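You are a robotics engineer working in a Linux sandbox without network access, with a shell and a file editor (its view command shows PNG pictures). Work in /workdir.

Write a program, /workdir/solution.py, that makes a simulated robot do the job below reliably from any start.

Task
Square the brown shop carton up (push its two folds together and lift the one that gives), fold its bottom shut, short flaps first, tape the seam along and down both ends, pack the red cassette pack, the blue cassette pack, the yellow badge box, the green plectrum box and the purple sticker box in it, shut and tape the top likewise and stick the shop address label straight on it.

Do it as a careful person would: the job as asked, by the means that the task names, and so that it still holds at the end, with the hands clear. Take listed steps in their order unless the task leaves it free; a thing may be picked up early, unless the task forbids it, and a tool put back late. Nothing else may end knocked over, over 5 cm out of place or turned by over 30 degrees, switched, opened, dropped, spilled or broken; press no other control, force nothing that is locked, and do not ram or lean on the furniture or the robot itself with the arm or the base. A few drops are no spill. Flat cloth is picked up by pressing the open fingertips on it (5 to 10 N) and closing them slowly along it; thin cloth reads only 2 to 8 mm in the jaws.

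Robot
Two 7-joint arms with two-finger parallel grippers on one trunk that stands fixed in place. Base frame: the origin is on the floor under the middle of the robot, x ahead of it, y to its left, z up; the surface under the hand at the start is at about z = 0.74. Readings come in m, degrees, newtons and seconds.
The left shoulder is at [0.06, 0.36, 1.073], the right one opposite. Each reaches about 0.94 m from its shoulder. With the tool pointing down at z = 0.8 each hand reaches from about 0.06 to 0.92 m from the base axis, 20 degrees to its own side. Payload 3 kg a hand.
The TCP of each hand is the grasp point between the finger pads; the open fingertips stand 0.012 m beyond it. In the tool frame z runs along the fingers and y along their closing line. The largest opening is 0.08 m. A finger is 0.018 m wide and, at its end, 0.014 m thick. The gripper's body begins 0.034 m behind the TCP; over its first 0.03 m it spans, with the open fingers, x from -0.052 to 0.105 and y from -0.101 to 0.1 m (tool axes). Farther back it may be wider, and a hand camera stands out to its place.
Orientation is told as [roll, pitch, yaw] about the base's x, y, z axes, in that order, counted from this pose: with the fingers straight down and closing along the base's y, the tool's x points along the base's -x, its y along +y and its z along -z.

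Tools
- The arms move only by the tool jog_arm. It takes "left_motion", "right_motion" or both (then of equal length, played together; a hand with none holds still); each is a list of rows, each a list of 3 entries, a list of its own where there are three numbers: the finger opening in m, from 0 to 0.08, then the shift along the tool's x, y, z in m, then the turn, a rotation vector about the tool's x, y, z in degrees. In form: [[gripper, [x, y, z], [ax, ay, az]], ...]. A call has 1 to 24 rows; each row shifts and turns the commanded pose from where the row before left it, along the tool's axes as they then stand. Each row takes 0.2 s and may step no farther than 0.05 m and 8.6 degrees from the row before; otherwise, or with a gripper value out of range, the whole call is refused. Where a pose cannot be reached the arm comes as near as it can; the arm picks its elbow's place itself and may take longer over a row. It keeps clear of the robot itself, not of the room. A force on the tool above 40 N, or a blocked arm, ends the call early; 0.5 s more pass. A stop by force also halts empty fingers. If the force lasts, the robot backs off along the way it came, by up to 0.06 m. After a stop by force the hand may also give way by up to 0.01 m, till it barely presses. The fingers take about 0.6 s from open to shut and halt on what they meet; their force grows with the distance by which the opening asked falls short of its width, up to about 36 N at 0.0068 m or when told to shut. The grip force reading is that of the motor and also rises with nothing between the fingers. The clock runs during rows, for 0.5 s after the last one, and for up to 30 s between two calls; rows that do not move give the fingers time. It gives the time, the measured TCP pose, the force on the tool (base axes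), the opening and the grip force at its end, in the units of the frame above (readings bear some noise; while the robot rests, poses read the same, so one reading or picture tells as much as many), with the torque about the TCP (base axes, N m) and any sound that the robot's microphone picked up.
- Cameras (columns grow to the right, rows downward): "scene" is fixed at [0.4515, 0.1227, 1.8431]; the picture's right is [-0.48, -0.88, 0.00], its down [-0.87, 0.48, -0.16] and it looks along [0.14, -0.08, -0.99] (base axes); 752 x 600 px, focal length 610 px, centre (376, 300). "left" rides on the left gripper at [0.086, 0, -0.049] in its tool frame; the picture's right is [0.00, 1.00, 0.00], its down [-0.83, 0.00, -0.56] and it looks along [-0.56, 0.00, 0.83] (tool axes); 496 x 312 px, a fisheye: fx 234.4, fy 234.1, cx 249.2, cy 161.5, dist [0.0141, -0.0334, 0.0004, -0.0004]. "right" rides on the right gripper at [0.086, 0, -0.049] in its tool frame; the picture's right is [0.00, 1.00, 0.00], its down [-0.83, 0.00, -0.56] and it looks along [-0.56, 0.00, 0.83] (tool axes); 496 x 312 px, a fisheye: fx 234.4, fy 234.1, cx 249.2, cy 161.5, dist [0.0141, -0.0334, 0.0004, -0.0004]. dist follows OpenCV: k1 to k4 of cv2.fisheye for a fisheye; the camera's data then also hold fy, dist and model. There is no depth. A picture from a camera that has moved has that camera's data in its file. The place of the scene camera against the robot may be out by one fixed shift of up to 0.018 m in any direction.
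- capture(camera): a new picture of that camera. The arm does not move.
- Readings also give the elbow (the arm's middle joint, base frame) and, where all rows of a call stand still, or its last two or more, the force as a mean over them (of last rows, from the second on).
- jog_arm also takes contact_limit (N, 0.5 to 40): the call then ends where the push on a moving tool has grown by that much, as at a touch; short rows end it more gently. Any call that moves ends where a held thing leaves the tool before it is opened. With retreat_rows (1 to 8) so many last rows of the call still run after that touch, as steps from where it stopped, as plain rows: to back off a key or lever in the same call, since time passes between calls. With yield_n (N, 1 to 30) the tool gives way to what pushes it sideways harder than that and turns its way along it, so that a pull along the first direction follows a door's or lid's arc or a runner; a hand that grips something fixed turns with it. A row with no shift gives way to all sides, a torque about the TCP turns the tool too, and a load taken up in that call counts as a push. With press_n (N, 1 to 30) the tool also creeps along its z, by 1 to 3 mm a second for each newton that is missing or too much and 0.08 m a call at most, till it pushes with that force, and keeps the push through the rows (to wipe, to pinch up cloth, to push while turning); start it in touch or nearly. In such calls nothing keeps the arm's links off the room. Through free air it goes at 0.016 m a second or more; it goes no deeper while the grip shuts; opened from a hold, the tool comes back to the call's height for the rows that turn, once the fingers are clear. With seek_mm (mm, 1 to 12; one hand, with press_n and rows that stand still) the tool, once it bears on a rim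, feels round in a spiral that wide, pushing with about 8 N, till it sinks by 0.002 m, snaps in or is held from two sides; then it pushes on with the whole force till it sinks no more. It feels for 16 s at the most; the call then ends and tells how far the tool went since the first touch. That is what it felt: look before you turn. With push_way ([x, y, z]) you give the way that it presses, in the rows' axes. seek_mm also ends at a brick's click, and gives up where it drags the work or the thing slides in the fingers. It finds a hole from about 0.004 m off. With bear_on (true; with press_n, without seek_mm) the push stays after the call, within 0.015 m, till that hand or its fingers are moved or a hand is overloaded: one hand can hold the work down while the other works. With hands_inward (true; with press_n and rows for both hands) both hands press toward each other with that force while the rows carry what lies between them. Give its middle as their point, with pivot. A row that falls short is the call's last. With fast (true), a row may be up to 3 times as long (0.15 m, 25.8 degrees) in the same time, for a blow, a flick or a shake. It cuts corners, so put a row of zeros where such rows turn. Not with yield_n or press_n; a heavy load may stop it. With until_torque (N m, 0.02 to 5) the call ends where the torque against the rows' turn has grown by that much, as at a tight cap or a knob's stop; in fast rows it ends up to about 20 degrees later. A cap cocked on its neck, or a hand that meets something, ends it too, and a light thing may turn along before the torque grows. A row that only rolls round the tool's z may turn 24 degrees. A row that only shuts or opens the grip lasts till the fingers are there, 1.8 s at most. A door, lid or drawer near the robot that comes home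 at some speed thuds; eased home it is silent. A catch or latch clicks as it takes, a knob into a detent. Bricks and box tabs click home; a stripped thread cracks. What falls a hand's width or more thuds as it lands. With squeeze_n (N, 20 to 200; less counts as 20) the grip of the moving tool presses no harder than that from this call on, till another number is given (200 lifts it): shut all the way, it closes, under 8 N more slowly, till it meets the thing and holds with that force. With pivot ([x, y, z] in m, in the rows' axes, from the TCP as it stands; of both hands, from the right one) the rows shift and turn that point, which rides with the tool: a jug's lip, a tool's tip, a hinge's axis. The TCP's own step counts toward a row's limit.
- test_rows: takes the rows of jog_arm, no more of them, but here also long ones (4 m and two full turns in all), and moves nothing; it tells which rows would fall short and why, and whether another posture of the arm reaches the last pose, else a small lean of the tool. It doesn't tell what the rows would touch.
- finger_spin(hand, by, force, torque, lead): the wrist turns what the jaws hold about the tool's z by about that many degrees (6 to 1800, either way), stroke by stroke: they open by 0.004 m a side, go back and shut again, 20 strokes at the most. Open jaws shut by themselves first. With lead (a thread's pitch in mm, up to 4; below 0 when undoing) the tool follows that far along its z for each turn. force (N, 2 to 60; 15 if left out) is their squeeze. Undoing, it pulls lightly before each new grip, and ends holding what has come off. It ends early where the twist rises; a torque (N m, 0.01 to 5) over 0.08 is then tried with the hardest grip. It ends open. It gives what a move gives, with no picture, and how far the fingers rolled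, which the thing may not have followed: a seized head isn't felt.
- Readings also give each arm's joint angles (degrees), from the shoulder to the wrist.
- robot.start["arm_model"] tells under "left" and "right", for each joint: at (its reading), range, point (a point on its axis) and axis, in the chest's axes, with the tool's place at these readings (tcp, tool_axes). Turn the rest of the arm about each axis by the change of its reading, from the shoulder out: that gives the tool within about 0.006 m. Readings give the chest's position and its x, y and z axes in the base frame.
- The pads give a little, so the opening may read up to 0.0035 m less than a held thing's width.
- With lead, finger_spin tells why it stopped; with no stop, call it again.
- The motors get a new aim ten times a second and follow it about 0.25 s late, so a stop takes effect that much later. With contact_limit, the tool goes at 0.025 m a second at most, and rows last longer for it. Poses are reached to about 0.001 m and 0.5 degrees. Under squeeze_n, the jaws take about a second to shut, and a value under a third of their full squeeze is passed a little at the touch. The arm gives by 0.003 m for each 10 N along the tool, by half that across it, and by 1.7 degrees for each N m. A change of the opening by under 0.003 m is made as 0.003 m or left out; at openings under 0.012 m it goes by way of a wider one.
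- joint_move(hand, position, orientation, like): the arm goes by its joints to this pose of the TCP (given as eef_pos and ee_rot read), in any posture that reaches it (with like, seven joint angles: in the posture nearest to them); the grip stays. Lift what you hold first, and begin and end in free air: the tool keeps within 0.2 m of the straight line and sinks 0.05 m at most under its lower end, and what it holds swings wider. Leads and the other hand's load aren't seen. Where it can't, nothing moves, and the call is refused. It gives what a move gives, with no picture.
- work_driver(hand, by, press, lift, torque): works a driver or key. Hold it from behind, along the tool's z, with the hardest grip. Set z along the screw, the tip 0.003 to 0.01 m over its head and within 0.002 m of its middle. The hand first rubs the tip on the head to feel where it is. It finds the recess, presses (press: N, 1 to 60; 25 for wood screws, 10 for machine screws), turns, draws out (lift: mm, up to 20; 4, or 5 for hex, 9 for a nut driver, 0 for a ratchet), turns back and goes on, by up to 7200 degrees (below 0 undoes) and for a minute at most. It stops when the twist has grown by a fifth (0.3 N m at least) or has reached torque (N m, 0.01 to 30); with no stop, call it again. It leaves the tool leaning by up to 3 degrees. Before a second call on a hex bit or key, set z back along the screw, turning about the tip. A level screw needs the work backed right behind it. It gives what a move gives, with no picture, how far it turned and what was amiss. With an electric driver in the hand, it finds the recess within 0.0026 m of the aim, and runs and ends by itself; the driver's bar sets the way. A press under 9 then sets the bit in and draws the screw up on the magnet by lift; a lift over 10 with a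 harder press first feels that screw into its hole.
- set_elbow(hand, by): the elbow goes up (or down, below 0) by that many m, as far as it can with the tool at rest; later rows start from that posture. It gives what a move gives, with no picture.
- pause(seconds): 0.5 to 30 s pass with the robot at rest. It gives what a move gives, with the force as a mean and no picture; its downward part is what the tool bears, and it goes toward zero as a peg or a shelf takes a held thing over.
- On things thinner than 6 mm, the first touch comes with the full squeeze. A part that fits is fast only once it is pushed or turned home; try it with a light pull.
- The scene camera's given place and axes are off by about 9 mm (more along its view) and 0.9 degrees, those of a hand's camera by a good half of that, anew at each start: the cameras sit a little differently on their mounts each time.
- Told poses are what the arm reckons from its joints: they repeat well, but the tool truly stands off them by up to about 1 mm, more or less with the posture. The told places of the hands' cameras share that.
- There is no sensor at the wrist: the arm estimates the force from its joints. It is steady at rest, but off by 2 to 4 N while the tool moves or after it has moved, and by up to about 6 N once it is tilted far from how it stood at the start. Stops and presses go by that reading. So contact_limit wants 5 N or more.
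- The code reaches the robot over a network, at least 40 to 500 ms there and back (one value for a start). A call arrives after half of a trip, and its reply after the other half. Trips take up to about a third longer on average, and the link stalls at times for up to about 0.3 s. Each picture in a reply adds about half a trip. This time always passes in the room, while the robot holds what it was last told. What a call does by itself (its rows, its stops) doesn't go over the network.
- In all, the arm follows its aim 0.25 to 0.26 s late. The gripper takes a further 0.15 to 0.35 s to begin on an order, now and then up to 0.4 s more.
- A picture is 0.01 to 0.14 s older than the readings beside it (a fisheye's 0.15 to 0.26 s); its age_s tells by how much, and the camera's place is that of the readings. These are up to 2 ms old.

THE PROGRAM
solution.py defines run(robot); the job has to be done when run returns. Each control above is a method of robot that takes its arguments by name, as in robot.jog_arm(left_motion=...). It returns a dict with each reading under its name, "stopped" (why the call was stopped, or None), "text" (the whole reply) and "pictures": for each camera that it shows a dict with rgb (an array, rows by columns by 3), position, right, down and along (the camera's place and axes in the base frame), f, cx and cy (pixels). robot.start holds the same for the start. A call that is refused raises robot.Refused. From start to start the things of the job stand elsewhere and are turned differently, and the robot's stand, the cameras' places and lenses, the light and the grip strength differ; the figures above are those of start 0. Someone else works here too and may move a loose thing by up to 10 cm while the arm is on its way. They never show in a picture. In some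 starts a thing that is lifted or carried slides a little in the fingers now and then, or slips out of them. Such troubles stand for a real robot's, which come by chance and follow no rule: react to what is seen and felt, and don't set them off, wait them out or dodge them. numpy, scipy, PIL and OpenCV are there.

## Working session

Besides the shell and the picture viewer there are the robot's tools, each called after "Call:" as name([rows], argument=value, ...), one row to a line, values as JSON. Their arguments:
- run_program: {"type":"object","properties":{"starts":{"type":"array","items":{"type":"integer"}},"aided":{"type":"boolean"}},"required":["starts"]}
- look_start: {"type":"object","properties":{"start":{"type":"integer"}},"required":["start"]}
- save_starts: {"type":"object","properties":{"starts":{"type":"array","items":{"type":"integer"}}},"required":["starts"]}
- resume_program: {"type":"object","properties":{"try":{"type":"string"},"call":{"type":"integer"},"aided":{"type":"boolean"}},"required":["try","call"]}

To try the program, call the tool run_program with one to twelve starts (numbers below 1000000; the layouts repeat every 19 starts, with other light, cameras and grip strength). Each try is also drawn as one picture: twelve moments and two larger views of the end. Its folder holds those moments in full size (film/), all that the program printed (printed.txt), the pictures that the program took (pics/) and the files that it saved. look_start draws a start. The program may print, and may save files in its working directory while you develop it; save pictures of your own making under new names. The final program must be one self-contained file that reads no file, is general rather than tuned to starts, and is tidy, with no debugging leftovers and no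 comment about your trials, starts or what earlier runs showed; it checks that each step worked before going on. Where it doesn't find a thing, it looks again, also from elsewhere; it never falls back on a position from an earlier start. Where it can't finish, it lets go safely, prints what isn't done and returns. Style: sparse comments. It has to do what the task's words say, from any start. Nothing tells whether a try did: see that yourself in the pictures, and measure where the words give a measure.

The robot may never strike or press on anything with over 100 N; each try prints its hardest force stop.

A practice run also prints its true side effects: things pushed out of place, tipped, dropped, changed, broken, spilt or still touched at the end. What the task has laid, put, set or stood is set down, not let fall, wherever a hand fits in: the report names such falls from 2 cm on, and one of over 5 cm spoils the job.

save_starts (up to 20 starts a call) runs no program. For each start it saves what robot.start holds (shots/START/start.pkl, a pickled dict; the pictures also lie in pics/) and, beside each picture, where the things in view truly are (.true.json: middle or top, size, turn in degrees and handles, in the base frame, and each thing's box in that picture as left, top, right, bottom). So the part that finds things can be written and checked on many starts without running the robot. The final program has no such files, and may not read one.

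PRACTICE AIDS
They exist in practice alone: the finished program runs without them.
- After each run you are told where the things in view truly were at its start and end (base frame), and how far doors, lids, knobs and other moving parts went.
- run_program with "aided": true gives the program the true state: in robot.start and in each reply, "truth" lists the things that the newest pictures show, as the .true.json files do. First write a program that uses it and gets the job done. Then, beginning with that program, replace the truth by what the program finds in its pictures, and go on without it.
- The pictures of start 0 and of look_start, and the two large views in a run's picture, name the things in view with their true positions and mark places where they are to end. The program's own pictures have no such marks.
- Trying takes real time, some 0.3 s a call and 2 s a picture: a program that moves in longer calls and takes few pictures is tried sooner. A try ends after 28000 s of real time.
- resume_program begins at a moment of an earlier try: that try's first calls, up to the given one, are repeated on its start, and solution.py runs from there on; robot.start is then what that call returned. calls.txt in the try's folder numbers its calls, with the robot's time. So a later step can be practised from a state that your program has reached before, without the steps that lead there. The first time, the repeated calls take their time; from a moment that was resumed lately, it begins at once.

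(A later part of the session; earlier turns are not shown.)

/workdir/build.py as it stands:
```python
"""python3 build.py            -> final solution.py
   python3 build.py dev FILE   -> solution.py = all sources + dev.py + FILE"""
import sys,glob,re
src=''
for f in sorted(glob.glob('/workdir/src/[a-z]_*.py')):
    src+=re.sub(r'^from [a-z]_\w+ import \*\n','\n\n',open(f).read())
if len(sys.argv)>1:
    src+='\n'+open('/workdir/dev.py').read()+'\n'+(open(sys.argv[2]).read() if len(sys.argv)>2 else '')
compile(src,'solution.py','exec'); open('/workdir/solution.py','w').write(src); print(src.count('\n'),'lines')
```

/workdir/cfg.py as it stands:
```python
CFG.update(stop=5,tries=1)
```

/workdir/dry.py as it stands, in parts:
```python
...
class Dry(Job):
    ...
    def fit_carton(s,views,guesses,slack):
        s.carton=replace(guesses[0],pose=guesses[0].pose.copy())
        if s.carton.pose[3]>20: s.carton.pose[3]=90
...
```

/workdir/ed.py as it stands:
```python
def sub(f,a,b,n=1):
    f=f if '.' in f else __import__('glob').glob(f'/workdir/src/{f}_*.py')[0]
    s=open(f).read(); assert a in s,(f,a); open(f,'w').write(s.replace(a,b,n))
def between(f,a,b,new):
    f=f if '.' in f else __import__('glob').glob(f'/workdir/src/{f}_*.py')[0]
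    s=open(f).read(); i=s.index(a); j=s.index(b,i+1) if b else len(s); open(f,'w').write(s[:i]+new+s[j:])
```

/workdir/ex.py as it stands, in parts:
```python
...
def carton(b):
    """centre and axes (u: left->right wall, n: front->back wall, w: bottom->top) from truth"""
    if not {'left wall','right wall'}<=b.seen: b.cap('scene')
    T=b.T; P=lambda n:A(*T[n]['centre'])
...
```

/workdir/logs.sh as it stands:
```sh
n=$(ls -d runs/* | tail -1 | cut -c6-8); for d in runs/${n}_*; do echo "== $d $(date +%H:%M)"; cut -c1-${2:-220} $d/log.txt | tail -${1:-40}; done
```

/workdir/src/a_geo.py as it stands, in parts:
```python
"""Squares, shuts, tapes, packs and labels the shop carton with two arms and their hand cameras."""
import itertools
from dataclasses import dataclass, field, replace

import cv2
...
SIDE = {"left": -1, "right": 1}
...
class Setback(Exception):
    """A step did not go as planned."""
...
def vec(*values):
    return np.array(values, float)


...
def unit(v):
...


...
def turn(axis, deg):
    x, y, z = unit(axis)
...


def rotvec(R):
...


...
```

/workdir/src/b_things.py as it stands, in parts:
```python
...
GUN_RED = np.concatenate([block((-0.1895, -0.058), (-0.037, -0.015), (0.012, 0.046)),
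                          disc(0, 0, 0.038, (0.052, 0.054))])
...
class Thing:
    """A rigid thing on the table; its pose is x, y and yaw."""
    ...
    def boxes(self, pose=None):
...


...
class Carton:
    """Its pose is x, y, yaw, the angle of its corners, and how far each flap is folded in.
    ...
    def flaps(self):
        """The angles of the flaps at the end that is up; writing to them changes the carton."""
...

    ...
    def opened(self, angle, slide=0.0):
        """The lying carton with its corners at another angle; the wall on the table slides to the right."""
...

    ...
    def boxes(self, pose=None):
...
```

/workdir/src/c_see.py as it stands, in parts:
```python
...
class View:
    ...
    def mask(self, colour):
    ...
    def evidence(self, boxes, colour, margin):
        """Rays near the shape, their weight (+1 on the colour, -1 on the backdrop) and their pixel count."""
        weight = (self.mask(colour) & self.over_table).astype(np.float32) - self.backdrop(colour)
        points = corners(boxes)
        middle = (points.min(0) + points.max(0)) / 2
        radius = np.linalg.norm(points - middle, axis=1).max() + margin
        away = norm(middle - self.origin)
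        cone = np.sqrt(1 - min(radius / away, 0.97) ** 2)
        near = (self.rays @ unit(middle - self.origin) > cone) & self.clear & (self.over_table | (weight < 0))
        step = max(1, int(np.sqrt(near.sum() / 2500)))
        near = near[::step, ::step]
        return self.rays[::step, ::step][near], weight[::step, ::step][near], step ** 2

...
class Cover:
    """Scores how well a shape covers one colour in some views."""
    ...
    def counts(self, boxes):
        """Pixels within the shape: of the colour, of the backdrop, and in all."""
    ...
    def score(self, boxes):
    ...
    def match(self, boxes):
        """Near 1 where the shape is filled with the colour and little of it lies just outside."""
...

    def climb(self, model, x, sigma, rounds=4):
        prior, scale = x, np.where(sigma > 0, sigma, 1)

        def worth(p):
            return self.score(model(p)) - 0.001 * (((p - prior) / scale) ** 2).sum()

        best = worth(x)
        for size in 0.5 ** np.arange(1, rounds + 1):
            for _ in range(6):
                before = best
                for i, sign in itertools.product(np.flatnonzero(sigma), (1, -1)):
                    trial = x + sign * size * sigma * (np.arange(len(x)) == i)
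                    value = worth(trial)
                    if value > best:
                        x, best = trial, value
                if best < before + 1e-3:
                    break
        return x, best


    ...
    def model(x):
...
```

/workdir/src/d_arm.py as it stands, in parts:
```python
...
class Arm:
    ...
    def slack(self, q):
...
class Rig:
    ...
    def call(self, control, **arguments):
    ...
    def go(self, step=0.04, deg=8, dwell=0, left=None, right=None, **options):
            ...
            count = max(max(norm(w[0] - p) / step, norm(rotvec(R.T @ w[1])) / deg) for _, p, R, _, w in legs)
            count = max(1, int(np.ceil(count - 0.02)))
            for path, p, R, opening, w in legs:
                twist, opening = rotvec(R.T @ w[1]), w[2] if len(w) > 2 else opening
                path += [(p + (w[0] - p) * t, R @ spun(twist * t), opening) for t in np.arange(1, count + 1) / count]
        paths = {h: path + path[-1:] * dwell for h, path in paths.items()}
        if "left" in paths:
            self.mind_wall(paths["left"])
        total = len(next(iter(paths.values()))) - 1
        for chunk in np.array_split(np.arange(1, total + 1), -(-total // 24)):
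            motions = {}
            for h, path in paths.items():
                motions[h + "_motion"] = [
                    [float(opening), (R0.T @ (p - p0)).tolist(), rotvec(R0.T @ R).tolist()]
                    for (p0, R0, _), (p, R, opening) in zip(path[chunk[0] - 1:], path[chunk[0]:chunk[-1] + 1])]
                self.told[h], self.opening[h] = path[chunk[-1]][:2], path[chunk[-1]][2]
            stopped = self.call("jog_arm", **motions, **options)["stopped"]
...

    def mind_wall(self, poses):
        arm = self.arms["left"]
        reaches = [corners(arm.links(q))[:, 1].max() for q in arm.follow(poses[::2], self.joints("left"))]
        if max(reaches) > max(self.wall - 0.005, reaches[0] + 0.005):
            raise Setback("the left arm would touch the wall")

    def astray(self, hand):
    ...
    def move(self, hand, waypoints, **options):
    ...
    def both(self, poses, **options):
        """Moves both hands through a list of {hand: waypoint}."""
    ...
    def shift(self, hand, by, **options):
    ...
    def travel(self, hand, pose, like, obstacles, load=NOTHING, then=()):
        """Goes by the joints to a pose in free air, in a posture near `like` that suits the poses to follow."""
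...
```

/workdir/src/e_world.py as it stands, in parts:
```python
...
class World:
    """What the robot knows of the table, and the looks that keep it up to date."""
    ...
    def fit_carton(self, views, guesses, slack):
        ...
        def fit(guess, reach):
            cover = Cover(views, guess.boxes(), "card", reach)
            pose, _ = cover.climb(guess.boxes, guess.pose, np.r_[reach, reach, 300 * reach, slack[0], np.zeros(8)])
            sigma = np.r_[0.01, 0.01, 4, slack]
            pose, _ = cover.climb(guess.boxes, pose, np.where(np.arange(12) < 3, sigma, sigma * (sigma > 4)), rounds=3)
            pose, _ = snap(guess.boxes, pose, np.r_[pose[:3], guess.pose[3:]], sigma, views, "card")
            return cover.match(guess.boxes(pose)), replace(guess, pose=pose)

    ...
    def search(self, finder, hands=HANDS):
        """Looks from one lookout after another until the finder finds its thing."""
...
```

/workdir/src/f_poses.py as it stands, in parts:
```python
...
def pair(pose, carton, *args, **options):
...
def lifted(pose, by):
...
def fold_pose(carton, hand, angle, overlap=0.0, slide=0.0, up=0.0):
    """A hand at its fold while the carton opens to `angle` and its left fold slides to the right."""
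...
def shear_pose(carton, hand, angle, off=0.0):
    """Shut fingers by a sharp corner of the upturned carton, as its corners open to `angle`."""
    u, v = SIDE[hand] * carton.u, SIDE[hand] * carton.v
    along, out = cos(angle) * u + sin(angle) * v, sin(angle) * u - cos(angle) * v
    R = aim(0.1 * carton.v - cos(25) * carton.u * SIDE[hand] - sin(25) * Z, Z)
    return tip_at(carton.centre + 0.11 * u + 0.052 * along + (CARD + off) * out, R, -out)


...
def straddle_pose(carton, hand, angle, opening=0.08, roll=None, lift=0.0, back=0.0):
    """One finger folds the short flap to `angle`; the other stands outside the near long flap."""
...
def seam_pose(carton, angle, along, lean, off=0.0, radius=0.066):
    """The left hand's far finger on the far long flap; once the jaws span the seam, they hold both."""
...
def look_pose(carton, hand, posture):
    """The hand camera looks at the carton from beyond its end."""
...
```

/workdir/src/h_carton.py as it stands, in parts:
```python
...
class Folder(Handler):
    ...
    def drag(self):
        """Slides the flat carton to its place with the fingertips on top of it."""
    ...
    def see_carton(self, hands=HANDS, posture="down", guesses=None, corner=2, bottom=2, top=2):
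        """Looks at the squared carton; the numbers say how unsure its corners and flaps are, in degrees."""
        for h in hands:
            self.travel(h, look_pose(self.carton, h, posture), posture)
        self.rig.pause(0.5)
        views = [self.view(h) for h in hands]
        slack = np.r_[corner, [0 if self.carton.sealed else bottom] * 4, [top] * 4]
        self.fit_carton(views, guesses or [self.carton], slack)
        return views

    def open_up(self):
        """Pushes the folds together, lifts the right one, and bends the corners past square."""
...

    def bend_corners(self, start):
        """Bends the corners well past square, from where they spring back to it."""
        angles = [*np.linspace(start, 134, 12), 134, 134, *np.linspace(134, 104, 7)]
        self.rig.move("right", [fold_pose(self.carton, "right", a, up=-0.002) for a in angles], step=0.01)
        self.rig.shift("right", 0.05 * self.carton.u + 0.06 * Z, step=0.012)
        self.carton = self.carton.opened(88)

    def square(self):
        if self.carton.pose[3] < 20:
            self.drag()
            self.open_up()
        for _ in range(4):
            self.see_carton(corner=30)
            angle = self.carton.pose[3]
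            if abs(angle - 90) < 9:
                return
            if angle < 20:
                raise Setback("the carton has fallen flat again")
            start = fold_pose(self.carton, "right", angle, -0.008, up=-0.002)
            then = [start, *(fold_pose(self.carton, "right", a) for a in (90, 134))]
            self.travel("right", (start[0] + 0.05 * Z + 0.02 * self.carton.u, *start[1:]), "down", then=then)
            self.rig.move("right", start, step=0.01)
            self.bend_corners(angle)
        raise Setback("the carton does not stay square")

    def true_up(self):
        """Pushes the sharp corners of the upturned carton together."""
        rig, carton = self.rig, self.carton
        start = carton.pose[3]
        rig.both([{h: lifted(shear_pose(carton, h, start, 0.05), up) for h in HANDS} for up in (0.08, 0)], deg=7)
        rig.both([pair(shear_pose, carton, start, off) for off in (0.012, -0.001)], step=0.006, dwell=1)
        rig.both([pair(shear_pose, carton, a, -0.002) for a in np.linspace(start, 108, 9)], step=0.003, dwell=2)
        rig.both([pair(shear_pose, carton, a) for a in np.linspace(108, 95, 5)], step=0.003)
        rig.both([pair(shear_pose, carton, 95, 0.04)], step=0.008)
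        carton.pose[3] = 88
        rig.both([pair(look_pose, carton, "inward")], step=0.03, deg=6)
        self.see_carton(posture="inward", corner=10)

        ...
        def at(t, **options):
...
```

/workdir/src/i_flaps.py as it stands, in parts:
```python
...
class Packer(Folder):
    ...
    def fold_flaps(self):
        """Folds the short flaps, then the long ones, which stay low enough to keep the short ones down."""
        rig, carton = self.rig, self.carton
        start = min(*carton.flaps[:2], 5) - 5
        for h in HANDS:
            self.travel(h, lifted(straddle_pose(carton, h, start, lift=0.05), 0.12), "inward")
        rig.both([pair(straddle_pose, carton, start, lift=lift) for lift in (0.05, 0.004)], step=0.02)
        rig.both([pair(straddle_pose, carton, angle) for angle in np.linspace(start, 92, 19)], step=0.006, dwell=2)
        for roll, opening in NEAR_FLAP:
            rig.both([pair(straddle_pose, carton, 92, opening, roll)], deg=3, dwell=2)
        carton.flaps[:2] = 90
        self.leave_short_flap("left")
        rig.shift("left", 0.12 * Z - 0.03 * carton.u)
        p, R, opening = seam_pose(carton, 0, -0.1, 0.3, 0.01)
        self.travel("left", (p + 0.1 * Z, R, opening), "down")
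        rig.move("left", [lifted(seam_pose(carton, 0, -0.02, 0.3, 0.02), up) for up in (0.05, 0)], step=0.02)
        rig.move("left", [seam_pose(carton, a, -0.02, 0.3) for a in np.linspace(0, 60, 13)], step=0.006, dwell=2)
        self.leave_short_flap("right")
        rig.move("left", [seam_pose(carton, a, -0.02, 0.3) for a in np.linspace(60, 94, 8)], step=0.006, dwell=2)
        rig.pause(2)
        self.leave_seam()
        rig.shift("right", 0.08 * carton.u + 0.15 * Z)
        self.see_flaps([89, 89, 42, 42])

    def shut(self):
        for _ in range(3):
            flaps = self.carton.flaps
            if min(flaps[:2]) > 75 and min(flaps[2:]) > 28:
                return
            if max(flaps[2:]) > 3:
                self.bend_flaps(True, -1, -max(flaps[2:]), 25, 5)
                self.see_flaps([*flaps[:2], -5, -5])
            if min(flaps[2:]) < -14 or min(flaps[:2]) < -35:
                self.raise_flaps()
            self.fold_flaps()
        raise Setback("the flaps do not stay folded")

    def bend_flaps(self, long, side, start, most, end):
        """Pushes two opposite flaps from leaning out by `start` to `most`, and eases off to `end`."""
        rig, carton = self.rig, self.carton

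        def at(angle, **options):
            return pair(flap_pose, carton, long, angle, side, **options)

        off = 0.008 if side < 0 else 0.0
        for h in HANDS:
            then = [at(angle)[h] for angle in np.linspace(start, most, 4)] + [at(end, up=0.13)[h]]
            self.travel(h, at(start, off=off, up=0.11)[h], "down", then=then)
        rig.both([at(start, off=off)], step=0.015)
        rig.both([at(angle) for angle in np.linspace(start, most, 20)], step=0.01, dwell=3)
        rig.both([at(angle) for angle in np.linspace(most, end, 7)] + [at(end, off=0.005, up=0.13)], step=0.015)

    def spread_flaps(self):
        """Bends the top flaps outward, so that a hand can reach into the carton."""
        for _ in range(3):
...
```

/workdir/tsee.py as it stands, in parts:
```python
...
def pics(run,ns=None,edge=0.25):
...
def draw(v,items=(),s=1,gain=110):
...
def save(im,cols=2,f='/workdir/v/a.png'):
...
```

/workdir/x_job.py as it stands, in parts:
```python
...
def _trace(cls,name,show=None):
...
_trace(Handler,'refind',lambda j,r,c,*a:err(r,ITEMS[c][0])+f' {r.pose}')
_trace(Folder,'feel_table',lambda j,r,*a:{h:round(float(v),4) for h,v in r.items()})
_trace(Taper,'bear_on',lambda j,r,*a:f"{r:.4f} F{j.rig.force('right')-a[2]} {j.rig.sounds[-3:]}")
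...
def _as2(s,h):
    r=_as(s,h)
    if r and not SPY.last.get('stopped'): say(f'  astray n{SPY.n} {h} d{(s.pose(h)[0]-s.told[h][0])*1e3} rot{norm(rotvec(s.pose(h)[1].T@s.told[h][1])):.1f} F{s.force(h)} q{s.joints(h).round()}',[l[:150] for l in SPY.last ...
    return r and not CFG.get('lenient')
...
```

Call:
run_program(starts=[4], aided=true)

```text
start 4: the program ran to its end; ended at 33 s after 23 calls; force stops 0; side effects: none; picture: runs/091_start4/film.png
truly, at the start (base frame, m): brown shop carton middle [0.47, -0.081, 0.742], turned -88.0 degrees; red cassette pack middle [0.516, 0.155, 0.775], turned -113.0 degrees; brown shop carton inside top [0.428, -0.083, 0.823], turned -88.0 degrees; blue cassette pack middle [0.498, 0.314, 0.775], turned 127.0 degrees; yellow badge box middle [0.755, -0.036, 0.757], turned -106.0 degrees; green plectrum box middle [0.762, 0.224, 0.753], turned 164.0 degrees; purple sticker box middle [0.728, -0.178, 0.755], turned -155.0 degrees; shop address label middle [0.645, 0.118, 0.815], turned -90.0 degrees; brown shop carton back top flap middle [0.563, -0.239, 0.751], turned to 0.0 degrees (shut 90.0, open 0.0); brown shop carton right top flap middle [0.56, -0.269, 0.745], turned to -0.0 degrees (shut 90.0, open 0.0); brown shop carton back wall middle [0.474, -0.241, 0.751], turned to 178.0 degrees (shut 90.0, open 0.0); label feeder middle [0.671, 0.118, 0.777], turned -90.0 degrees; brown shop carton right wall middle [0.475, -0.272, 0.745], turned to 2.0 degrees (shut 90.0, open 0.0); brown shop carton front top flap middle [0.559, -0.079, 0.742], turned to 0.0 degrees (shut 90.0, open 0.0); brown shop carton left top flap middle [0.554, -0.049, 0.748], turned to 0.0 degrees (shut 90.0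, open 0.0); red tape gun middle [0.636, -0.452, 0.769], turned 12.0 degrees
truly, at the end (base frame, m): brown shop carton middle [0.47, -0.081, 0.742], turned -88.0 degrees; red cassette pack middle [0.516, 0.155, 0.775], turned -113.0 degrees; brown shop carton inside top [0.428, -0.083, 0.823], turned -88.0 degrees; blue cassette pack middle [0.498, 0.314, 0.775], turned 127.0 degrees; yellow badge box middle [0.755, -0.036, 0.757], turned -106.0 degrees; green plectrum box middle [0.762, 0.224, 0.753], turned 164.0 degrees; purple sticker box middle [0.728, -0.178, 0.755], turned -155.0 degrees; shop address label middle [0.645, 0.118, 0.815], turned -90.0 degrees; label feeder middle [0.671, 0.118, 0.777], turned -90.0 degrees; brown shop carton left top flap middle [0.554, -0.049, 0.748], turned to 0.0 degrees (shut 90.0, open 0.0); brown shop carton left wall middle [0.469, -0.051, 0.748], turned to 2.0 degrees (shut 90.0, open 0.0); brown shop carton front top flap middle [0.559, -0.079, 0.742], turned to 0.0 degrees (shut 90.0, open 0.0); brown shop carton left bottom flap middle [0.384, -0.054, 0.748], turned to 0.0 degrees (shut 90.0, open 0.0); brown shop carton front bottom flap middle [0.381, -0.084, 0.742], turned to 0.0 degrees (shut 90.0, open 0.0); brown shop carton right bottom flap middle [0.39, -0.274, 0.745], turned to -0.0 degrees (shut 90.0, open 0.0); brown shop carton back bottom flap middle [0.385, -0.244, 0.751], turned to 0.0 degrees (shut 90.0, open 0.0)
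truly, parts that move: brown shop carton back top flap turns from 90 (shut) to 0 (open) degrees: 0 at the start, 0 to 0 on the way, 0 at the end; brown shop carton right top flap turns from 90 (shut) to 0 (open) degrees: -0 at the start, -0 to -0 on the way, -0 at the end; brown shop carton back wall turns from 90 (shut) to 0 (open) degrees: 178 at the start, 178 to 178 on the way, 178 at the end; brown shop carton right wall turns from 90 (shut) to 0 (open) degrees: 2 at the start, 2 to 2 on the way, 2 at the end; brown shop carton front top flap turns from 90 (shut) to 0 (open) degrees: 0 at the start, 0 to 0 on the way, 0 at the end; brown shop carton left top flap turns from 90 (shut) to 0 (open) degrees: 0 at the start, 0 to 0 on the way, 0 at the end; brown shop carton back bottom flap turns from 90 (shut) to 0 (open) degrees: 0 at the start, 0 to 0 on the way, 0 at the end; brown shop carton right bottom flap turns from 90 (shut) to 0 (open) degrees: -0 at the start, -0 to -0 on the way, -0 at the end
```

```bash
cd /workdir; ./logs.sh 60 200
```

```text
== runs/091_start4 03:41
[0] find the things n0 t0 cpu0
  find_gun n9 red:1,7,1?
[1] make room for the carton n10 t12 cpu3
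  plan n10 [  0.455  -0.08  -90.   ] slide 0.143 edge 0.320 wall 0.62
  refind['red'] n17 red:1,3,0 [ 0.517  0.158 67.119]
  drift n20 red 0.0013 m0.91
   STOP 23 stopped in row 4 (left hand): the held thing left the tool; the commanded pose is now the measured one
   .23 gap378 y0.44 L 517 158 862 F2,1,-1 q12,13,11,138,-5,29,95 
  !! n23 Setback('stopped in row 4 (left hand): the held thing left the tool; the commanded pose is now the measured one') <lambda>:1997>drag:1530>clear_room:1512>park:1391>g:2106>pick:1340>shift:851>
```

```bash
cd /workdir; echo "CFG.update(stop=5,tries=3)" > cfg.py; python3 build.py dev x_job.py
```

```text
2155 lines
```

Call:
run_program(starts=[4], aided=true)

```text
start 4: the program ran to its end; ended at 403 s after 226 calls; force stops 0; side effects: none; picture: runs/092_start4/film.png
truly, at the start (base frame, m): brown shop carton middle [0.47, -0.081, 0.742], turned -88.0 degrees; red cassette pack middle [0.516, 0.155, 0.775], turned -113.0 degrees; brown shop carton inside top [0.428, -0.083, 0.823], turned -88.0 degrees; blue cassette pack middle [0.498, 0.314, 0.775], turned 127.0 degrees; yellow badge box middle [0.755, -0.036, 0.757], turned -106.0 degrees; green plectrum box middle [0.762, 0.224, 0.753], turned 164.0 degrees; purple sticker box middle [0.728, -0.178, 0.755], turned -155.0 degrees; shop address label middle [0.645, 0.118, 0.815], turned -90.0 degrees; brown shop carton back top flap middle [0.563, -0.239, 0.751], turned to 0.0 degrees (shut 90.0, open 0.0); brown shop carton right top flap middle [0.56, -0.269, 0.745], turned to -0.0 degrees (shut 90.0, open 0.0); brown shop carton back wall middle [0.474, -0.241, 0.751], turned to 178.0 degrees (shut 90.0, open 0.0); label feeder middle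 [0.671, 0.118, 0.777], turned -90.0 degrees; brown shop carton right wall middle [0.475, -0.272, 0.745], turned to 2.0 degrees (shut 90.0, open 0.0); brown shop carton front top flap middle [0.559, -0.079, 0.742], turned to 0.0 degrees (shut 90.0, open 0.0); brown shop carton left top flap middle [0.554, -0.049, 0.748], turned to 0.0 degrees (shut 90.0, open 0.0); red tape gun middle [0.636, -0.452, 0.769], turned 12.0 degrees
truly, at the end (base frame, m): brown shop carton middle [0.391, -0.095, 0.869], turned -88.0 degrees; red cassette pack middle [0.647, 0.29, 0.775], turned -180.0 degrees; brown shop carton inside top [0.473, -0.092, 0.911], turned -88.0 degrees; blue cassette pack middle [0.498, 0.314, 0.775], turned 127.0 degrees; yellow badge box middle [0.755, -0.036, 0.757], turned -106.0 degrees; green plectrum box middle [0.771, 0.31, 0.753], turned 180.0 degrees; purple sticker box middle [0.728, -0.178, 0.755], turned -155.0 degrees; shop address label middle [0.645, 0.118, 0.815], turned -90.0 degrees; brown shop carton front bottom flap middle [0.401, -0.094, 0.957], turned to 14.3 degrees (shut 90.0, open 0.0); brown shop carton back bottom flap middle [0.556, -0.088, 0.958], turned to -1.3 degrees (shut 90.0, open 0.0); brown shop carton left bottom flap middle [0.471, -0.02, 0.921], turned to 78.6 degrees (shut 90.0, open 0.0); brown shop carton right bottom flap middle [0.475, -0.163, 0.92], turned to 80.5 degrees (shut 90.0, open 0.0); brown shop carton right wall middle [0.477, -0.203, 0.869], turned to 90.2 degrees (shut 90.0, open 0.0); brown shop carton left wall middle [0.469, 0.02, 0.869], turned to 90.2 degrees (shut 90.0, open 0.0); brown shop carton back wall middle [0.555, -0.088, 0.869], turned to 89.8 degrees (shut 90.0, open 0.0);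 brown shop carton right top flap middle [0.477, -0.203, 0.784], turned to -0.0 degrees (shut 90.0, open 0.0)
truly, parts that move: brown shop carton back top flap turns from 90 (shut) to 0 (open) degrees: 0 at the start, 0 to 0.3 on the way, 0.3 at the end; brown shop carton right top flap turns from 90 (shut) to 0 (open) degrees: -0 at the start, -0 to -0 on the way, -0 at the end; brown shop carton back wall turns from 90 (shut) to 0 (open) degrees: 178 at the start, 52.7 to 178 on the way, 89.8 at the end; brown shop carton right wall turns from 90 (shut) to 0 (open) degrees: 2 at the start, 2 to 127.3 on the way, 90.2 at the end; brown shop carton front top flap turns from 90 (shut) to 0 (open) degrees: 0 at the start, -0.3 to 0.2 on the way, -0.3 at the end; brown shop carton left top flap turns from 90 (shut) to 0 (open) degrees: 0 at the start, 0 to 0 on the way, -0 at the end; brown shop carton back bottom flap turns from 90 (shut) to 0 (open) degrees: 0 at the start, -2.8 to 0.1 on the way, -1.3 at the end; brown shop carton right bottom flap turns from 90 (shut) to 0 (open) degrees: -0 at the start, -0 to 93.2 on the way, 80.5 at the end
```

```bash
cd /workdir; ./logs.sh 60 200
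```

```text
== runs/092_start4 03:49
[0] find the things n0 t0 cpu0
  find_gun n9 red:1,7,1?
[1] make room for the carton n10 t12 cpu3
  plan n10 [  0.455  -0.08  -90.   ] slide 0.143 edge 0.320 wall 0.62
  refind['red'] n17 red:1,3,-0 [ 0.517  0.158 66.796]
  drift n20 red 0.0000 m0.93
  pick['red'] n23 left 180 0 0 0.29 w0.0509
  refind['red'] n33 red:2,2,-1 [ 0.649  0.292 -0.502]
  refind['green'] n38 green:-1,0,1 [  0.761   0.224 164.586]
  drift n41 green 0.0000 m0.76
  pick['green'] n44 left 180 0 -9 0.29 w0.0390
  refind['green'] n51 green:-1,1,-0 [ 0.77   0.311 -0.151]
  fit n60 m0.98 r1 0.473 -0.160 -88.6 w2 0 0 0 0 0 0 0 0 | err 1,-1,1,0.1 2 b 0 -0 0 0? t 0 -0 0 0?
  fit n72 m1.00 r1 0.427 -0.019 -90.1 w2 0 0 0 0 0 0 0 0 | err 1,-1,1,0.1 2 b 0 -0 0 0? t 0 -0 0? 0?
[2] square the carton up n73 t115 cpu7
  fit n78 m0.99 r1 0.427 -0.019 -90.1 w2 0 0 0 0 0 0 0 0 | err 1,-1,1,0.1 2 b 0 -0 0? 0? t 0 -0 0 0?
  feel_table n86 {'left': 0.0001, 'right': 0.0003}
  fit n102 m0.95 r1 0.426 -0.104 -90.7 w76 1 -1 -1 0 0 0 -1 0 | err 1,-0,1,0.2 76 b 0 0 0 0? t 0 0 0 0?
   .107 gap-1 y0.49 R 426 -110 885 F-1,2,2 q24,22,23,122,-37,82,-19 
  fit n116 m0.97 r1 0.426 -0.095 -90.6 w82 0 -1 -1 0 -1 0 -1 0 | err 1,0,1,0.4 82 b 0 0 0 0? t 0 0 0 0?
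[3] turn it bottom up n117 t200 cpu9
  fit n128 m0.98 r1 0.427 -0.094 -90.2 w82 0 0 -1 0 0 -1 -1 1 | err 2,-1,1,-0.1 82 b 0 0 0 0? t 0 0 0 0?
  fit n138 m0.80 r2 0.465 -0.081 -84.5 w69 -1 0 -1 0 -1 0 1 1 | err 1,-1,1,-0.4 70 b 0 0 0 0 t -0? 0 0? 0?
  fit n150 m0.81 r2 0.456 -0.083 -71.8 w95 0 1 -1 0 0 0 0 0 | err 2,-1,1,0.1 95 b 0 0 0 0 t -0? 0 0? 0?
  fit n160 m0.77 r2 0.458 -0.078 -91.5 w90 0 1 0 -1 -1 1 2 0 | err 1,-1,1,-0.0 91 b 0 0 0 0 t -0 0 0? 0?
[4] shut and tape its bottom n161 t279 cpu11
  fit n173 m0.93 r2 0.457 -0.077 -91.6 w91 -3 -2 -1 -1 1 0 3 2 | err 1,-0,1,0.0 91 b 0 0 0 0 t -0 0 0? 0?
   STOP 185 stopped in row 4 (left hand): the held thing left the tool; the commanded pose is now the measured one
   .185 gap136 y0.45 L 418 15 950 F2,3,4 q1,6,26,147,105,63,80 R 413 -166 950 F1,2,5 q18,-2,-15,157,87,74,80 
  !! n185 Setback('stopped in row 4 (left hand): the held thing left the tool; the commanded pose is now the measured one') close_end:1984>shut:1755>fold_flaps:1730>both:847>go:829
  fit n211 m0.72 r2 0.474 -0.090 -88.1 w90 39 68 -2 14 1 0 3 3 | err 1,-1,1,0.1 90 b 79 80 -1 14 t -0? -0 0? -0?
   REFUSED joint_move it found no way there; nothing moved
  !! n214 Setback('joint_move was refused: it found no way there; nothing moved') close_end:1984>shut:1751>bend_flaps:1768>travel:940>travel:900>_call2:2126>call:778
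  fit n221 m0.81 r2 0.473 -0.090 -88.1 w90 70 99 -2 14 1 0 3 2 | err 2,-1,1,0.1 90 b 79 80 -1 14 t -0 -0 0? -0?
   REFUSED joint_move it found no way there; nothing moved
  !! n224 Setback('joint_move was refused: it found no way there; nothing moved') close_end:1984>shut:1751>bend_flaps:1768>travel:940>travel:900>_call2:2126>call:778
```

```bash
cd /workdir; ls runs/092*/p0*.pkl | tail -14 | xargs -n1 basename | tr '\n' ' '; sed -n '212,215p' runs/092*/calls.txt | cut -c1-260; python3 - <<'E'
from tsee import *
vs=pics('092',[159,160,210,211],0.32)
c1=Carton(np.r_[0.458,-0.078,-91.5,90,np.zeros(8)],2); c2=Carton(np.r_[0.474,-0.09,-88.1,90,79,80,-1,14,np.zeros(4)],2)
ims=[]
for v,c in zip(vs,(c1,c1,c2,c2)):
    im=draw(v,[(c.boxes(),'card')]); ims.append(im)
    print(Cover([v],c.boxes(),'card',.03).counts(c.boxes()),Cover([v],c.boxes(),'card',.03).match(c.boxes()))
m=[np.dstack([v.mask('card'),v.mask('table'),v.mask('black')]).astype(np.uint8)*200 for v in vs[1:3]]
save(ims+m)
E
```

```text
p0127.pkl p0128.pkl p0137.pkl p0138.pkl p0149.pkl p0150.pkl p0159.pkl p0160.pkl p0172.pkl p0173.pkl p0210.pkl p0211.pkl p0220.pkl p0221.pkl 212 381.0 s jog_arm
213 382.7 s joint_move
214 385.4 s jog_arm
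215 388.1 s jog_arm
[15760.  2480. 23024.] 0.5642807505211953
[23456.   320. 23952.] 0.9492317969271877
[14607.  1269. 16002.] 0.8172103487064117
[18432.  1776. 20304.] 0.8195429472025216
```

View /workdir/v/a.png

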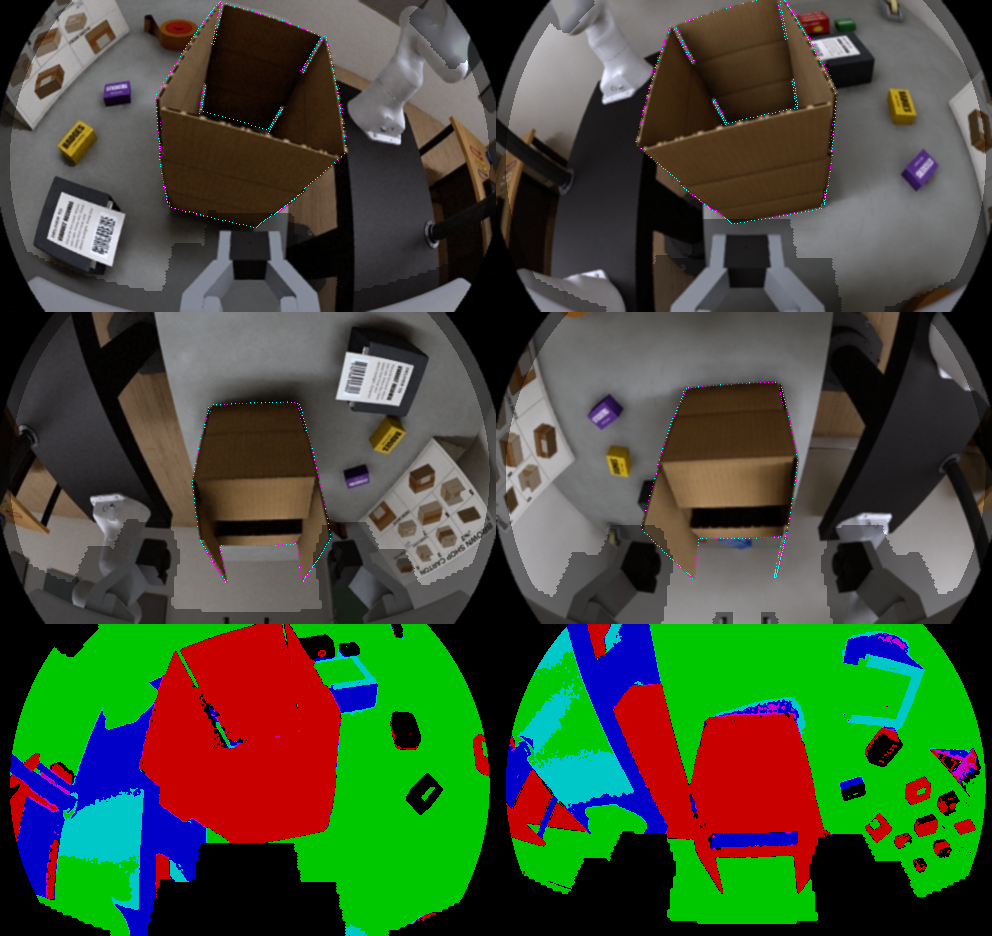

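```bash
cd /workdir; python3 - <<'E'
from ed import *
sub('c','''        near = (self.rays @ unit(middle - self.origin) > cone) & self.clear & (self.over_table | (weight < 0))
''','''        near = (self.rays @ unit(middle - self.origin) > cone) & self.clear & (self.over_table | (weight < 0))
        if colour == "card":
            near &= ~self.mask("black")
''')
sub('c','''    def climb(''','''    def scan(self, model, x, indices, values):
        """Tries the values in turn for each of some parameters."""
        for i in [*indices] * 2:
            trials = [np.where(np.arange(len(x)) == i, value, x) for value in (x[i], *values)]
            x = max(trials, key=lambda p: self.score(model(p)) - 2e-5 * abs(p[i] - x[i]))
        return x

    def climb(''')
sub('e','''            sigma = np.r_[0.01, 0.01, 4, slack]
''','''            sigma = np.r_[0.01, 0.01, 4, slack]
            pose = cover.scan(guess.boxes, pose, 4 + np.flatnonzero(slack[1:] > 20), range(-90, 91, 15))
''')
sub('e','''np.r_[pose[:3], guess.pose[3:]], sigma, views''','''np.where(sigma > 20, pose, np.r_[pose[:3], guess.pose[3:]]), sigma, views''')
between('d','''        total = len(next(iter(paths.values()))) - 1''','''    def mind_wall''','''        done, total = 0, len(next(iter(paths.values()))) - 1
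        while done < total:
            count = -((done - total) // -((done - total) // 24))
            stopped = self.play({h: path[done + 1:done + 1 + count] for h, path in paths.items()}, options)
            short = [h for h in paths if self.astray(h)]
            for h in paths if stopped else short:
                self.told[h] = self.pose(h)
            if stopped and "left the" in stopped and all(self.opening[h] for h in paths):
                count = int(re.search(r"\\d+", stopped)[0])  # only a flap that slid between open jaws
            elif stopped and "contact_limit" in options and "left the" not in stopped:
                return True
            elif stopped or short:
                raise Setback(stopped or f"the {short[0]} hand fell short")
            done += count
        return False

    def play(self, rows, options):
        motions = {}
        for h, poses in rows.items():
            motions[h + "_motion"] = [[float(opening), (R0.T @ (p - p0)).tolist(), rotvec(R0.T @ R).tolist()]
                                      for (p0, R0, *_), (p, R, opening) in zip([self.told[h], *poses], poses)]
            self.told[h], self.opening[h] = poses[-1][:2], poses[-1][2]
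        return self.call("jog_arm", **motions, **options)["stopped"]

''')
sub('d','''count = -((done - total) // -((done - total) // 24))''','''count = int(np.ceil((total - done) / np.ceil((total - done) / 24)))''')
sub('a','import itertools\n','import itertools\nimport re\n')
sub('f','0.052 * along','0.036 * along')
between('h','    def bend_corners(','            start = fold_pose(','''    def bend_corners(self, start):
        """Bends the corners well past square, twice, and eases them back to it."""
        def sweep(a, b, up):
            angles = np.linspace(a, b, int(abs(b - a) / 4) + 2)
            self.rig.move("right", [fold_pose(self.carton, "right", angle, up=up) for angle in angles], step=0.012, dwell=4)

        for begin, end in ((start, 95), (95, 87)):
            sweep(begin, 134, -0.002)
            sweep(134, end, -0.001)
        self.rig.shift("right", 0.02 * Z + 0.004 * self.carton.u, step=0.005)
        self.rig.shift("right", 0.05 * self.carton.u + 0.04 * Z, step=0.015)
        self.carton = self.carton.opened(88)

    def square(self):
        if self.carton.pose[3] < 20:
            self.drag()
            self.open_up()
        for allowed in (4, 6, 9, 12):
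            self.see_carton(corner=30)
            angle = self.carton.pose[3]
            if abs(angle - 90) < allowed:
                return
            if angle < 20:
                raise Setback("the carton has fallen flat again")
''')
sub('h','''            self.travel("right", (start[0]''','''            self.rig.shift("left", 0.05 * Z - 0.06 * self.carton.u)
            self.travel("right", (start[0]''')
sub('h','np.linspace(start, 108, 9)], step=0.003, dwell=2)','np.linspace(start, 98, 9)], step=0.003, dwell=2)')
sub('h','np.linspace(108, 95, 5)]','np.linspace(98, 90, 5)]')
sub('h','pair(shear_pose, carton, 95, 0.04)','pair(shear_pose, carton, 90, 0.04)')
sub('i','''            if min(flaps[:2]) > 75 and min(flaps[2:]) > 28:
                return
            if max(flaps[2:]) > 3:''','''            shorts_in = min(flaps[:2]) > 40
            if shorts_in and min(flaps[2:]) > 28:
                return
            if max(flaps[2:]) > (28 if shorts_in else 3):''')
sub('i','''            then = [at(angle)[h] for angle in np.linspace(start, most, 4)] + [at(end, up=0.13)[h]]
            self.travel(h, at(start, off=off, up=0.11)[h], "down", then=then)
        rig.both([at(start, off=off)], step=0.015)
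''','''            p, R, opening = at(start, off=off, up=0.11)[h]
            then = [at(angle)[h] for angle in np.linspace(start, most, 4)] + [at(end, up=0.13)[h]]
            self.travel(h, (p + 0.06 * SIDE[h] * carton.u, R, opening), "down", then=then)
        rig.both([at(start, off=off, up=0.11), at(start, off=off)], step=0.015)
''')
sub('i','''dwell=3)
        rig.both([at(angle) for angle in np.linspace(most, end, 7)] + [at(end, off=0.005, up=0.13)], step=0.015)
''','''dwell=3)
        above = at(end, off=0.005, up=0.13)
        apart = {h: (p + 0.06 * SIDE[h] * carton.u, R) for h, (p, R, _) in above.items()}
        rig.both([at(angle) for angle in np.linspace(most, end, 7)] + [above, apart], step=0.015)
''')
sub('i','''            self.travel(h, lifted(straddle_pose(carton, h, start, lift=0.05), 0.12), "inward")
''','''            then = [straddle_pose(carton, h, start), straddle_pose(carton, h, 92), straddle_pose(carton, h, 92, 0.016, 60)]
            self.travel(h, lifted(straddle_pose(carton, h, start, lift=0.05), 0.12), "inward", then=then)
''')
sub('i','''(p + 0.1 * Z, R, opening), "down")''','''(p + 0.1 * Z, R, opening), "down", then=[seam_pose(carton, a, -0.02, 0.3) for a in (0, 94)])''')
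sub('h','''            self.travel(h, look_pose(self.carton, h, posture), posture)
''','''            self.travel(h, look_pose(self.carton, h, posture), posture)
''')
sub('x_job.py',"_trace(Folder,'feel_table'","for _n in('open_up','bend_corners','true_up','flip'): _trace(Folder,_n)\nfor _n in('fold_flaps','bend_flaps','pack'): _trace(Packer,_n)\nfor _n in('take_gun','pinch_seam','return_gun'): _trace(Taper,_n)\n_trace(Folder,'feel_table'")
E
python3 - <<'E'
from tsee import *
vs=pics('092',[210,211],0.32); w=World.__new__(World)
for g in (np.zeros(4),[89,89,42,42]):
    t=time.time(); m=w.fit_carton(vs,[Carton(np.r_[0.457,-0.077,-91.6,91,g,np.zeros(4)],2)],np.r_[2,[25]*4,[2]*4]); print(m,w.carton.pose,time.time()-t)
E
echo "CFG.update(stop=5,tries=2)" > cfg.py; python3 build.py dev x_job.py; python3 dry.py 4
```

```text
0.9653253552729992 [  0.474  -0.09  -88.025  90.37   81.779  62.507  -1.873 104.705   0.71    0.211   1.918   3.871] 0.18274617195129395
0.9882246376811594 [  0.474  -0.09  -88.118  90.406  81.817  86.972  -1.732  13.847   0.652   0.233   2.106   2.841] 0.15630650520324707
2187 lines
4 [  0.455  -0.08  -90.   ] s0.143 n475 13s arms@run_tape>play=-45 arms@bend_flaps>play=-9
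```

Call:
resume_program(try="092_start4", call=161, aided=true)

```text
start 4: the program ran to its end; ended at 474 s after 99 calls; force stops 0; side effects: shop gun is still touched; picture: runs/093_start4/film.png
truly, at the start (base frame, m): brown shop carton middle [0.47, -0.081, 0.742], turned -88.0 degrees; red cassette pack middle [0.516, 0.155, 0.775], turned -113.0 degrees; brown shop carton inside top [0.428, -0.083, 0.823], turned -88.0 degrees; blue cassette pack middle [0.498, 0.314, 0.775], turned 127.0 degrees; yellow badge box middle [0.755, -0.036, 0.757], turned -106.0 degrees; green plectrum box middle [0.762, 0.224, 0.753], turned 164.0 degrees; purple sticker box middle [0.728, -0.178, 0.755], turned -155.0 degrees; shop address label middle [0.645, 0.118, 0.815], turned -90.0 degrees; brown shop carton back top flap middle [0.563, -0.239, 0.751], turned to 0.0 degrees (shut 90.0, open 0.0); brown shop carton right top flap middle [0.56, -0.269, 0.745], turned to -0.0 degrees (shut 90.0, open 0.0); brown shop carton back wall middle [0.474, -0.241, 0.751], turned to 178.0 degrees (shut 90.0, open 0.0); label feeder middle [0.671, 0.118, 0.777], turned -90.0 degrees; brown shop carton right wall middle [0.475, -0.272, 0.745], turned to 2.0 degrees (shut 90.0, open 0.0); brown shop carton front top flap middle [0.559, -0.079, 0.742], turned to 0.0 degrees (shut 90.0, open 0.0); brown shop carton left top flap middle [0.554, -0.049, 0.748], turned to 0.0 degrees (shut 90.0, open 0.0); red tape gun middle [0.636, -0.452, 0.769], turned 12.0 degrees
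truly, at the end (base frame, m): brown shop carton middle [0.368, -0.072, 0.869], turned -89.0 degrees; red cassette pack middle [0.647, 0.29, 0.775], turned -180.0 degrees; brown shop carton inside top [0.449, -0.07, 0.911], turned -89.0 degrees; blue cassette pack middle [0.498, 0.314, 0.775], turned 127.0 degrees; yellow badge box middle [0.755, -0.036, 0.757], turned -106.0 degrees; green plectrum box middle [0.771, 0.31, 0.753], turned 180.0 degrees; purple sticker box middle [0.728, -0.178, 0.755], turned -155.0 degrees; shop address label middle [0.645, 0.118, 0.815], turned -90.0 degrees; red tape gun middle [0.637, -0.451, 0.769], turned 14.0 degrees; brown shop carton left bottom flap middle [0.447, -0.002, 0.913], turned to 90.0 degrees (shut 90.0, open 0.0); brown shop carton left wall middle [0.448, 0.039, 0.869], turned to 87.6 degrees (shut 90.0, open 0.0); brown shop carton front bottom flap middle [0.408, -0.071, 0.917], turned to 90.3 degrees (shut 90.0, open 0.0); brown shop carton back bottom flap middle [0.491, -0.076, 0.917], turned to 90.3 degrees (shut 90.0, open 0.0); brown shop carton left top flap middle [0.448, 0.039, 0.784], turned to -0.0 degrees (shut 90.0, open 0.0); brown shop carton back wall middle [0.531, -0.075, 0.869], turned to 92.4 degrees (shut 90.0, open 0.0); brown shop carton right top flap middle [0.452, -0.185, 0.784], turned to -0.0 degrees (shut 90.0, open 0.0)
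truly, parts that move: brown shop carton back top flap turns from 90 (shut) to 0 (open) degrees: 0 at the start, 0 to 1.1 on the way, 1.1 at the end; brown shop carton right top flap turns from 90 (shut) to 0 (open) degrees: -0 at the start, -0 to -0 on the way, -0 at the end; brown shop carton back wall turns from 90 (shut) to 0 (open) degrees: 178 at the start, 52.7 to 178 on the way, 92.4 at the end; brown shop carton right wall turns from 90 (shut) to 0 (open) degrees: 2 at the start, 2 to 127.3 on the way, 87.6 at the end; brown shop carton front top flap turns from 90 (shut) to 0 (open) degrees: 0 at the start, -0.7 to 0.2 on the way, -0.7 at the end; brown shop carton left top flap turns from 90 (shut) to 0 (open) degrees: 0 at the start, 0 to 0 on the way, -0 at the end; brown shop carton back bottom flap turns from 90 (shut) to 0 (open) degrees: 0 at the start, -2.5 to 90.3 on the way, 90.3 at the end; brown shop carton right bottom flap turns from 90 (shut) to 0 (open) degrees: -0 at the start, -0 to 93.6 on the way, 90 at the end
```

```bash
cd /workdir; ./logs.sh 60 200
```

```text
== runs/093_start4 04:02
[4] shut and tape its bottom n161 t279 cpu0
  fit n173 m0.96 r2 0.457 -0.077 -91.6 w91 -6 -2 -1 -1 1 1 3 2 | err 1,-0,1,0.0 91 b 0 0 0 0 t -0 0 0? 0?
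  fit n216 m0.98 r2 0.450 -0.071 -89.0 w88 90 90 48 49 1 0 4 2 | err 2,-1,1,-0.3 88 b 89 89 49 49 t -0 -0 1? -1?
  fold_flaps n216 
  find_gun n219 red:3,2,2
  take_gun n224 
  fit n227 m0.97 r2 0.451 -0.073 -89.3 w87 90 90 49 49 0 0 5 2 | err 1,-2,1,0.1 88 b 89 89? 49 49 t -0 -0? 1? -1?
  pinch_seam n230 
  bear_on[5, 10] n237 -0.0016 F[ 0.5 -0.7  7.6] ['heard: rip', 'heard: rip, rip, rip']
  astray n238 right d[  0.096 -13.153   1.801] rot0.4 F[-1.2 -0.7  2.7] q[  14.  -34.   22.  158. -107.   28.  -56.] ['right hand out of reach, approached as far as the arm can: row 9 (row 9: the arm 
  !! n238 Setback('the right hand fell short') close_end:2014>tape:2005>g:2135>run_tape:1965>move:859>go:836
  return_gun n248 
  fit n255 m0.99 r2 0.450 -0.072 -88.9 w88 90 90 90 91 0 0 5 2 | err 1,-0,1,-0.1 88 b 90 90 90 90 t -0 -0 1? -1?
  find_gun n258 red:5,7,-0
   STOP 260 stopped in row 3 (right hand): the force on the tool changed by as much as was asked; the commanded pose now lies on the
  !! n260 Setback("the fingers met something above the tape gun's handle") close_end:2014>tape:1999>g:2135>take_gun:1905
```

```bash
cd /workdir; sed -i 's/\[l\[:150\] for l/[l[60:330] for l/' x_job.py; python3 - <<'E'
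from tsee import *
vs=pics('093',[219,258],0.32); ims=[]
for v in vs:
    t=v.T['red tape gun']; print(t)
    g=Thing(GUN_RED,np.r_[t['centre'][:2],t['yaw']]); g.pose[:2]+=(turn(Z,t['yaw'])@vec(.036,.009,0))[:2]
    ims.append(draw(v,[(g.boxes(),'red')],2,130))
    print(v.lens.mount)
save(ims,1)
E
```

```text
{'name': 'red tape gun', 'centre': [0.636, -0.452, 0.769], 'size': [0.307, 0.125, 0.058], 'yaw': 12.0, 'tilt': 0, 'foot_top_z': [0.74, 0.798], 'handles': [[0.548, -0.488, 0.769]]}
[ 0.     0.001  0.005  0.273 -0.176  0.092]
{'name': 'red tape gun', 'centre': [0.636, -0.451, 0.769], 'size': [0.307, 0.125, 0.058], 'yaw': 14.0, 'tilt': 0, 'foot_top_z': [0.74, 0.798], 'handles': [[0.549, -0.49, 0.769]]}
[ 0.     0.001  0.005  0.273 -0.176  0.092]
```

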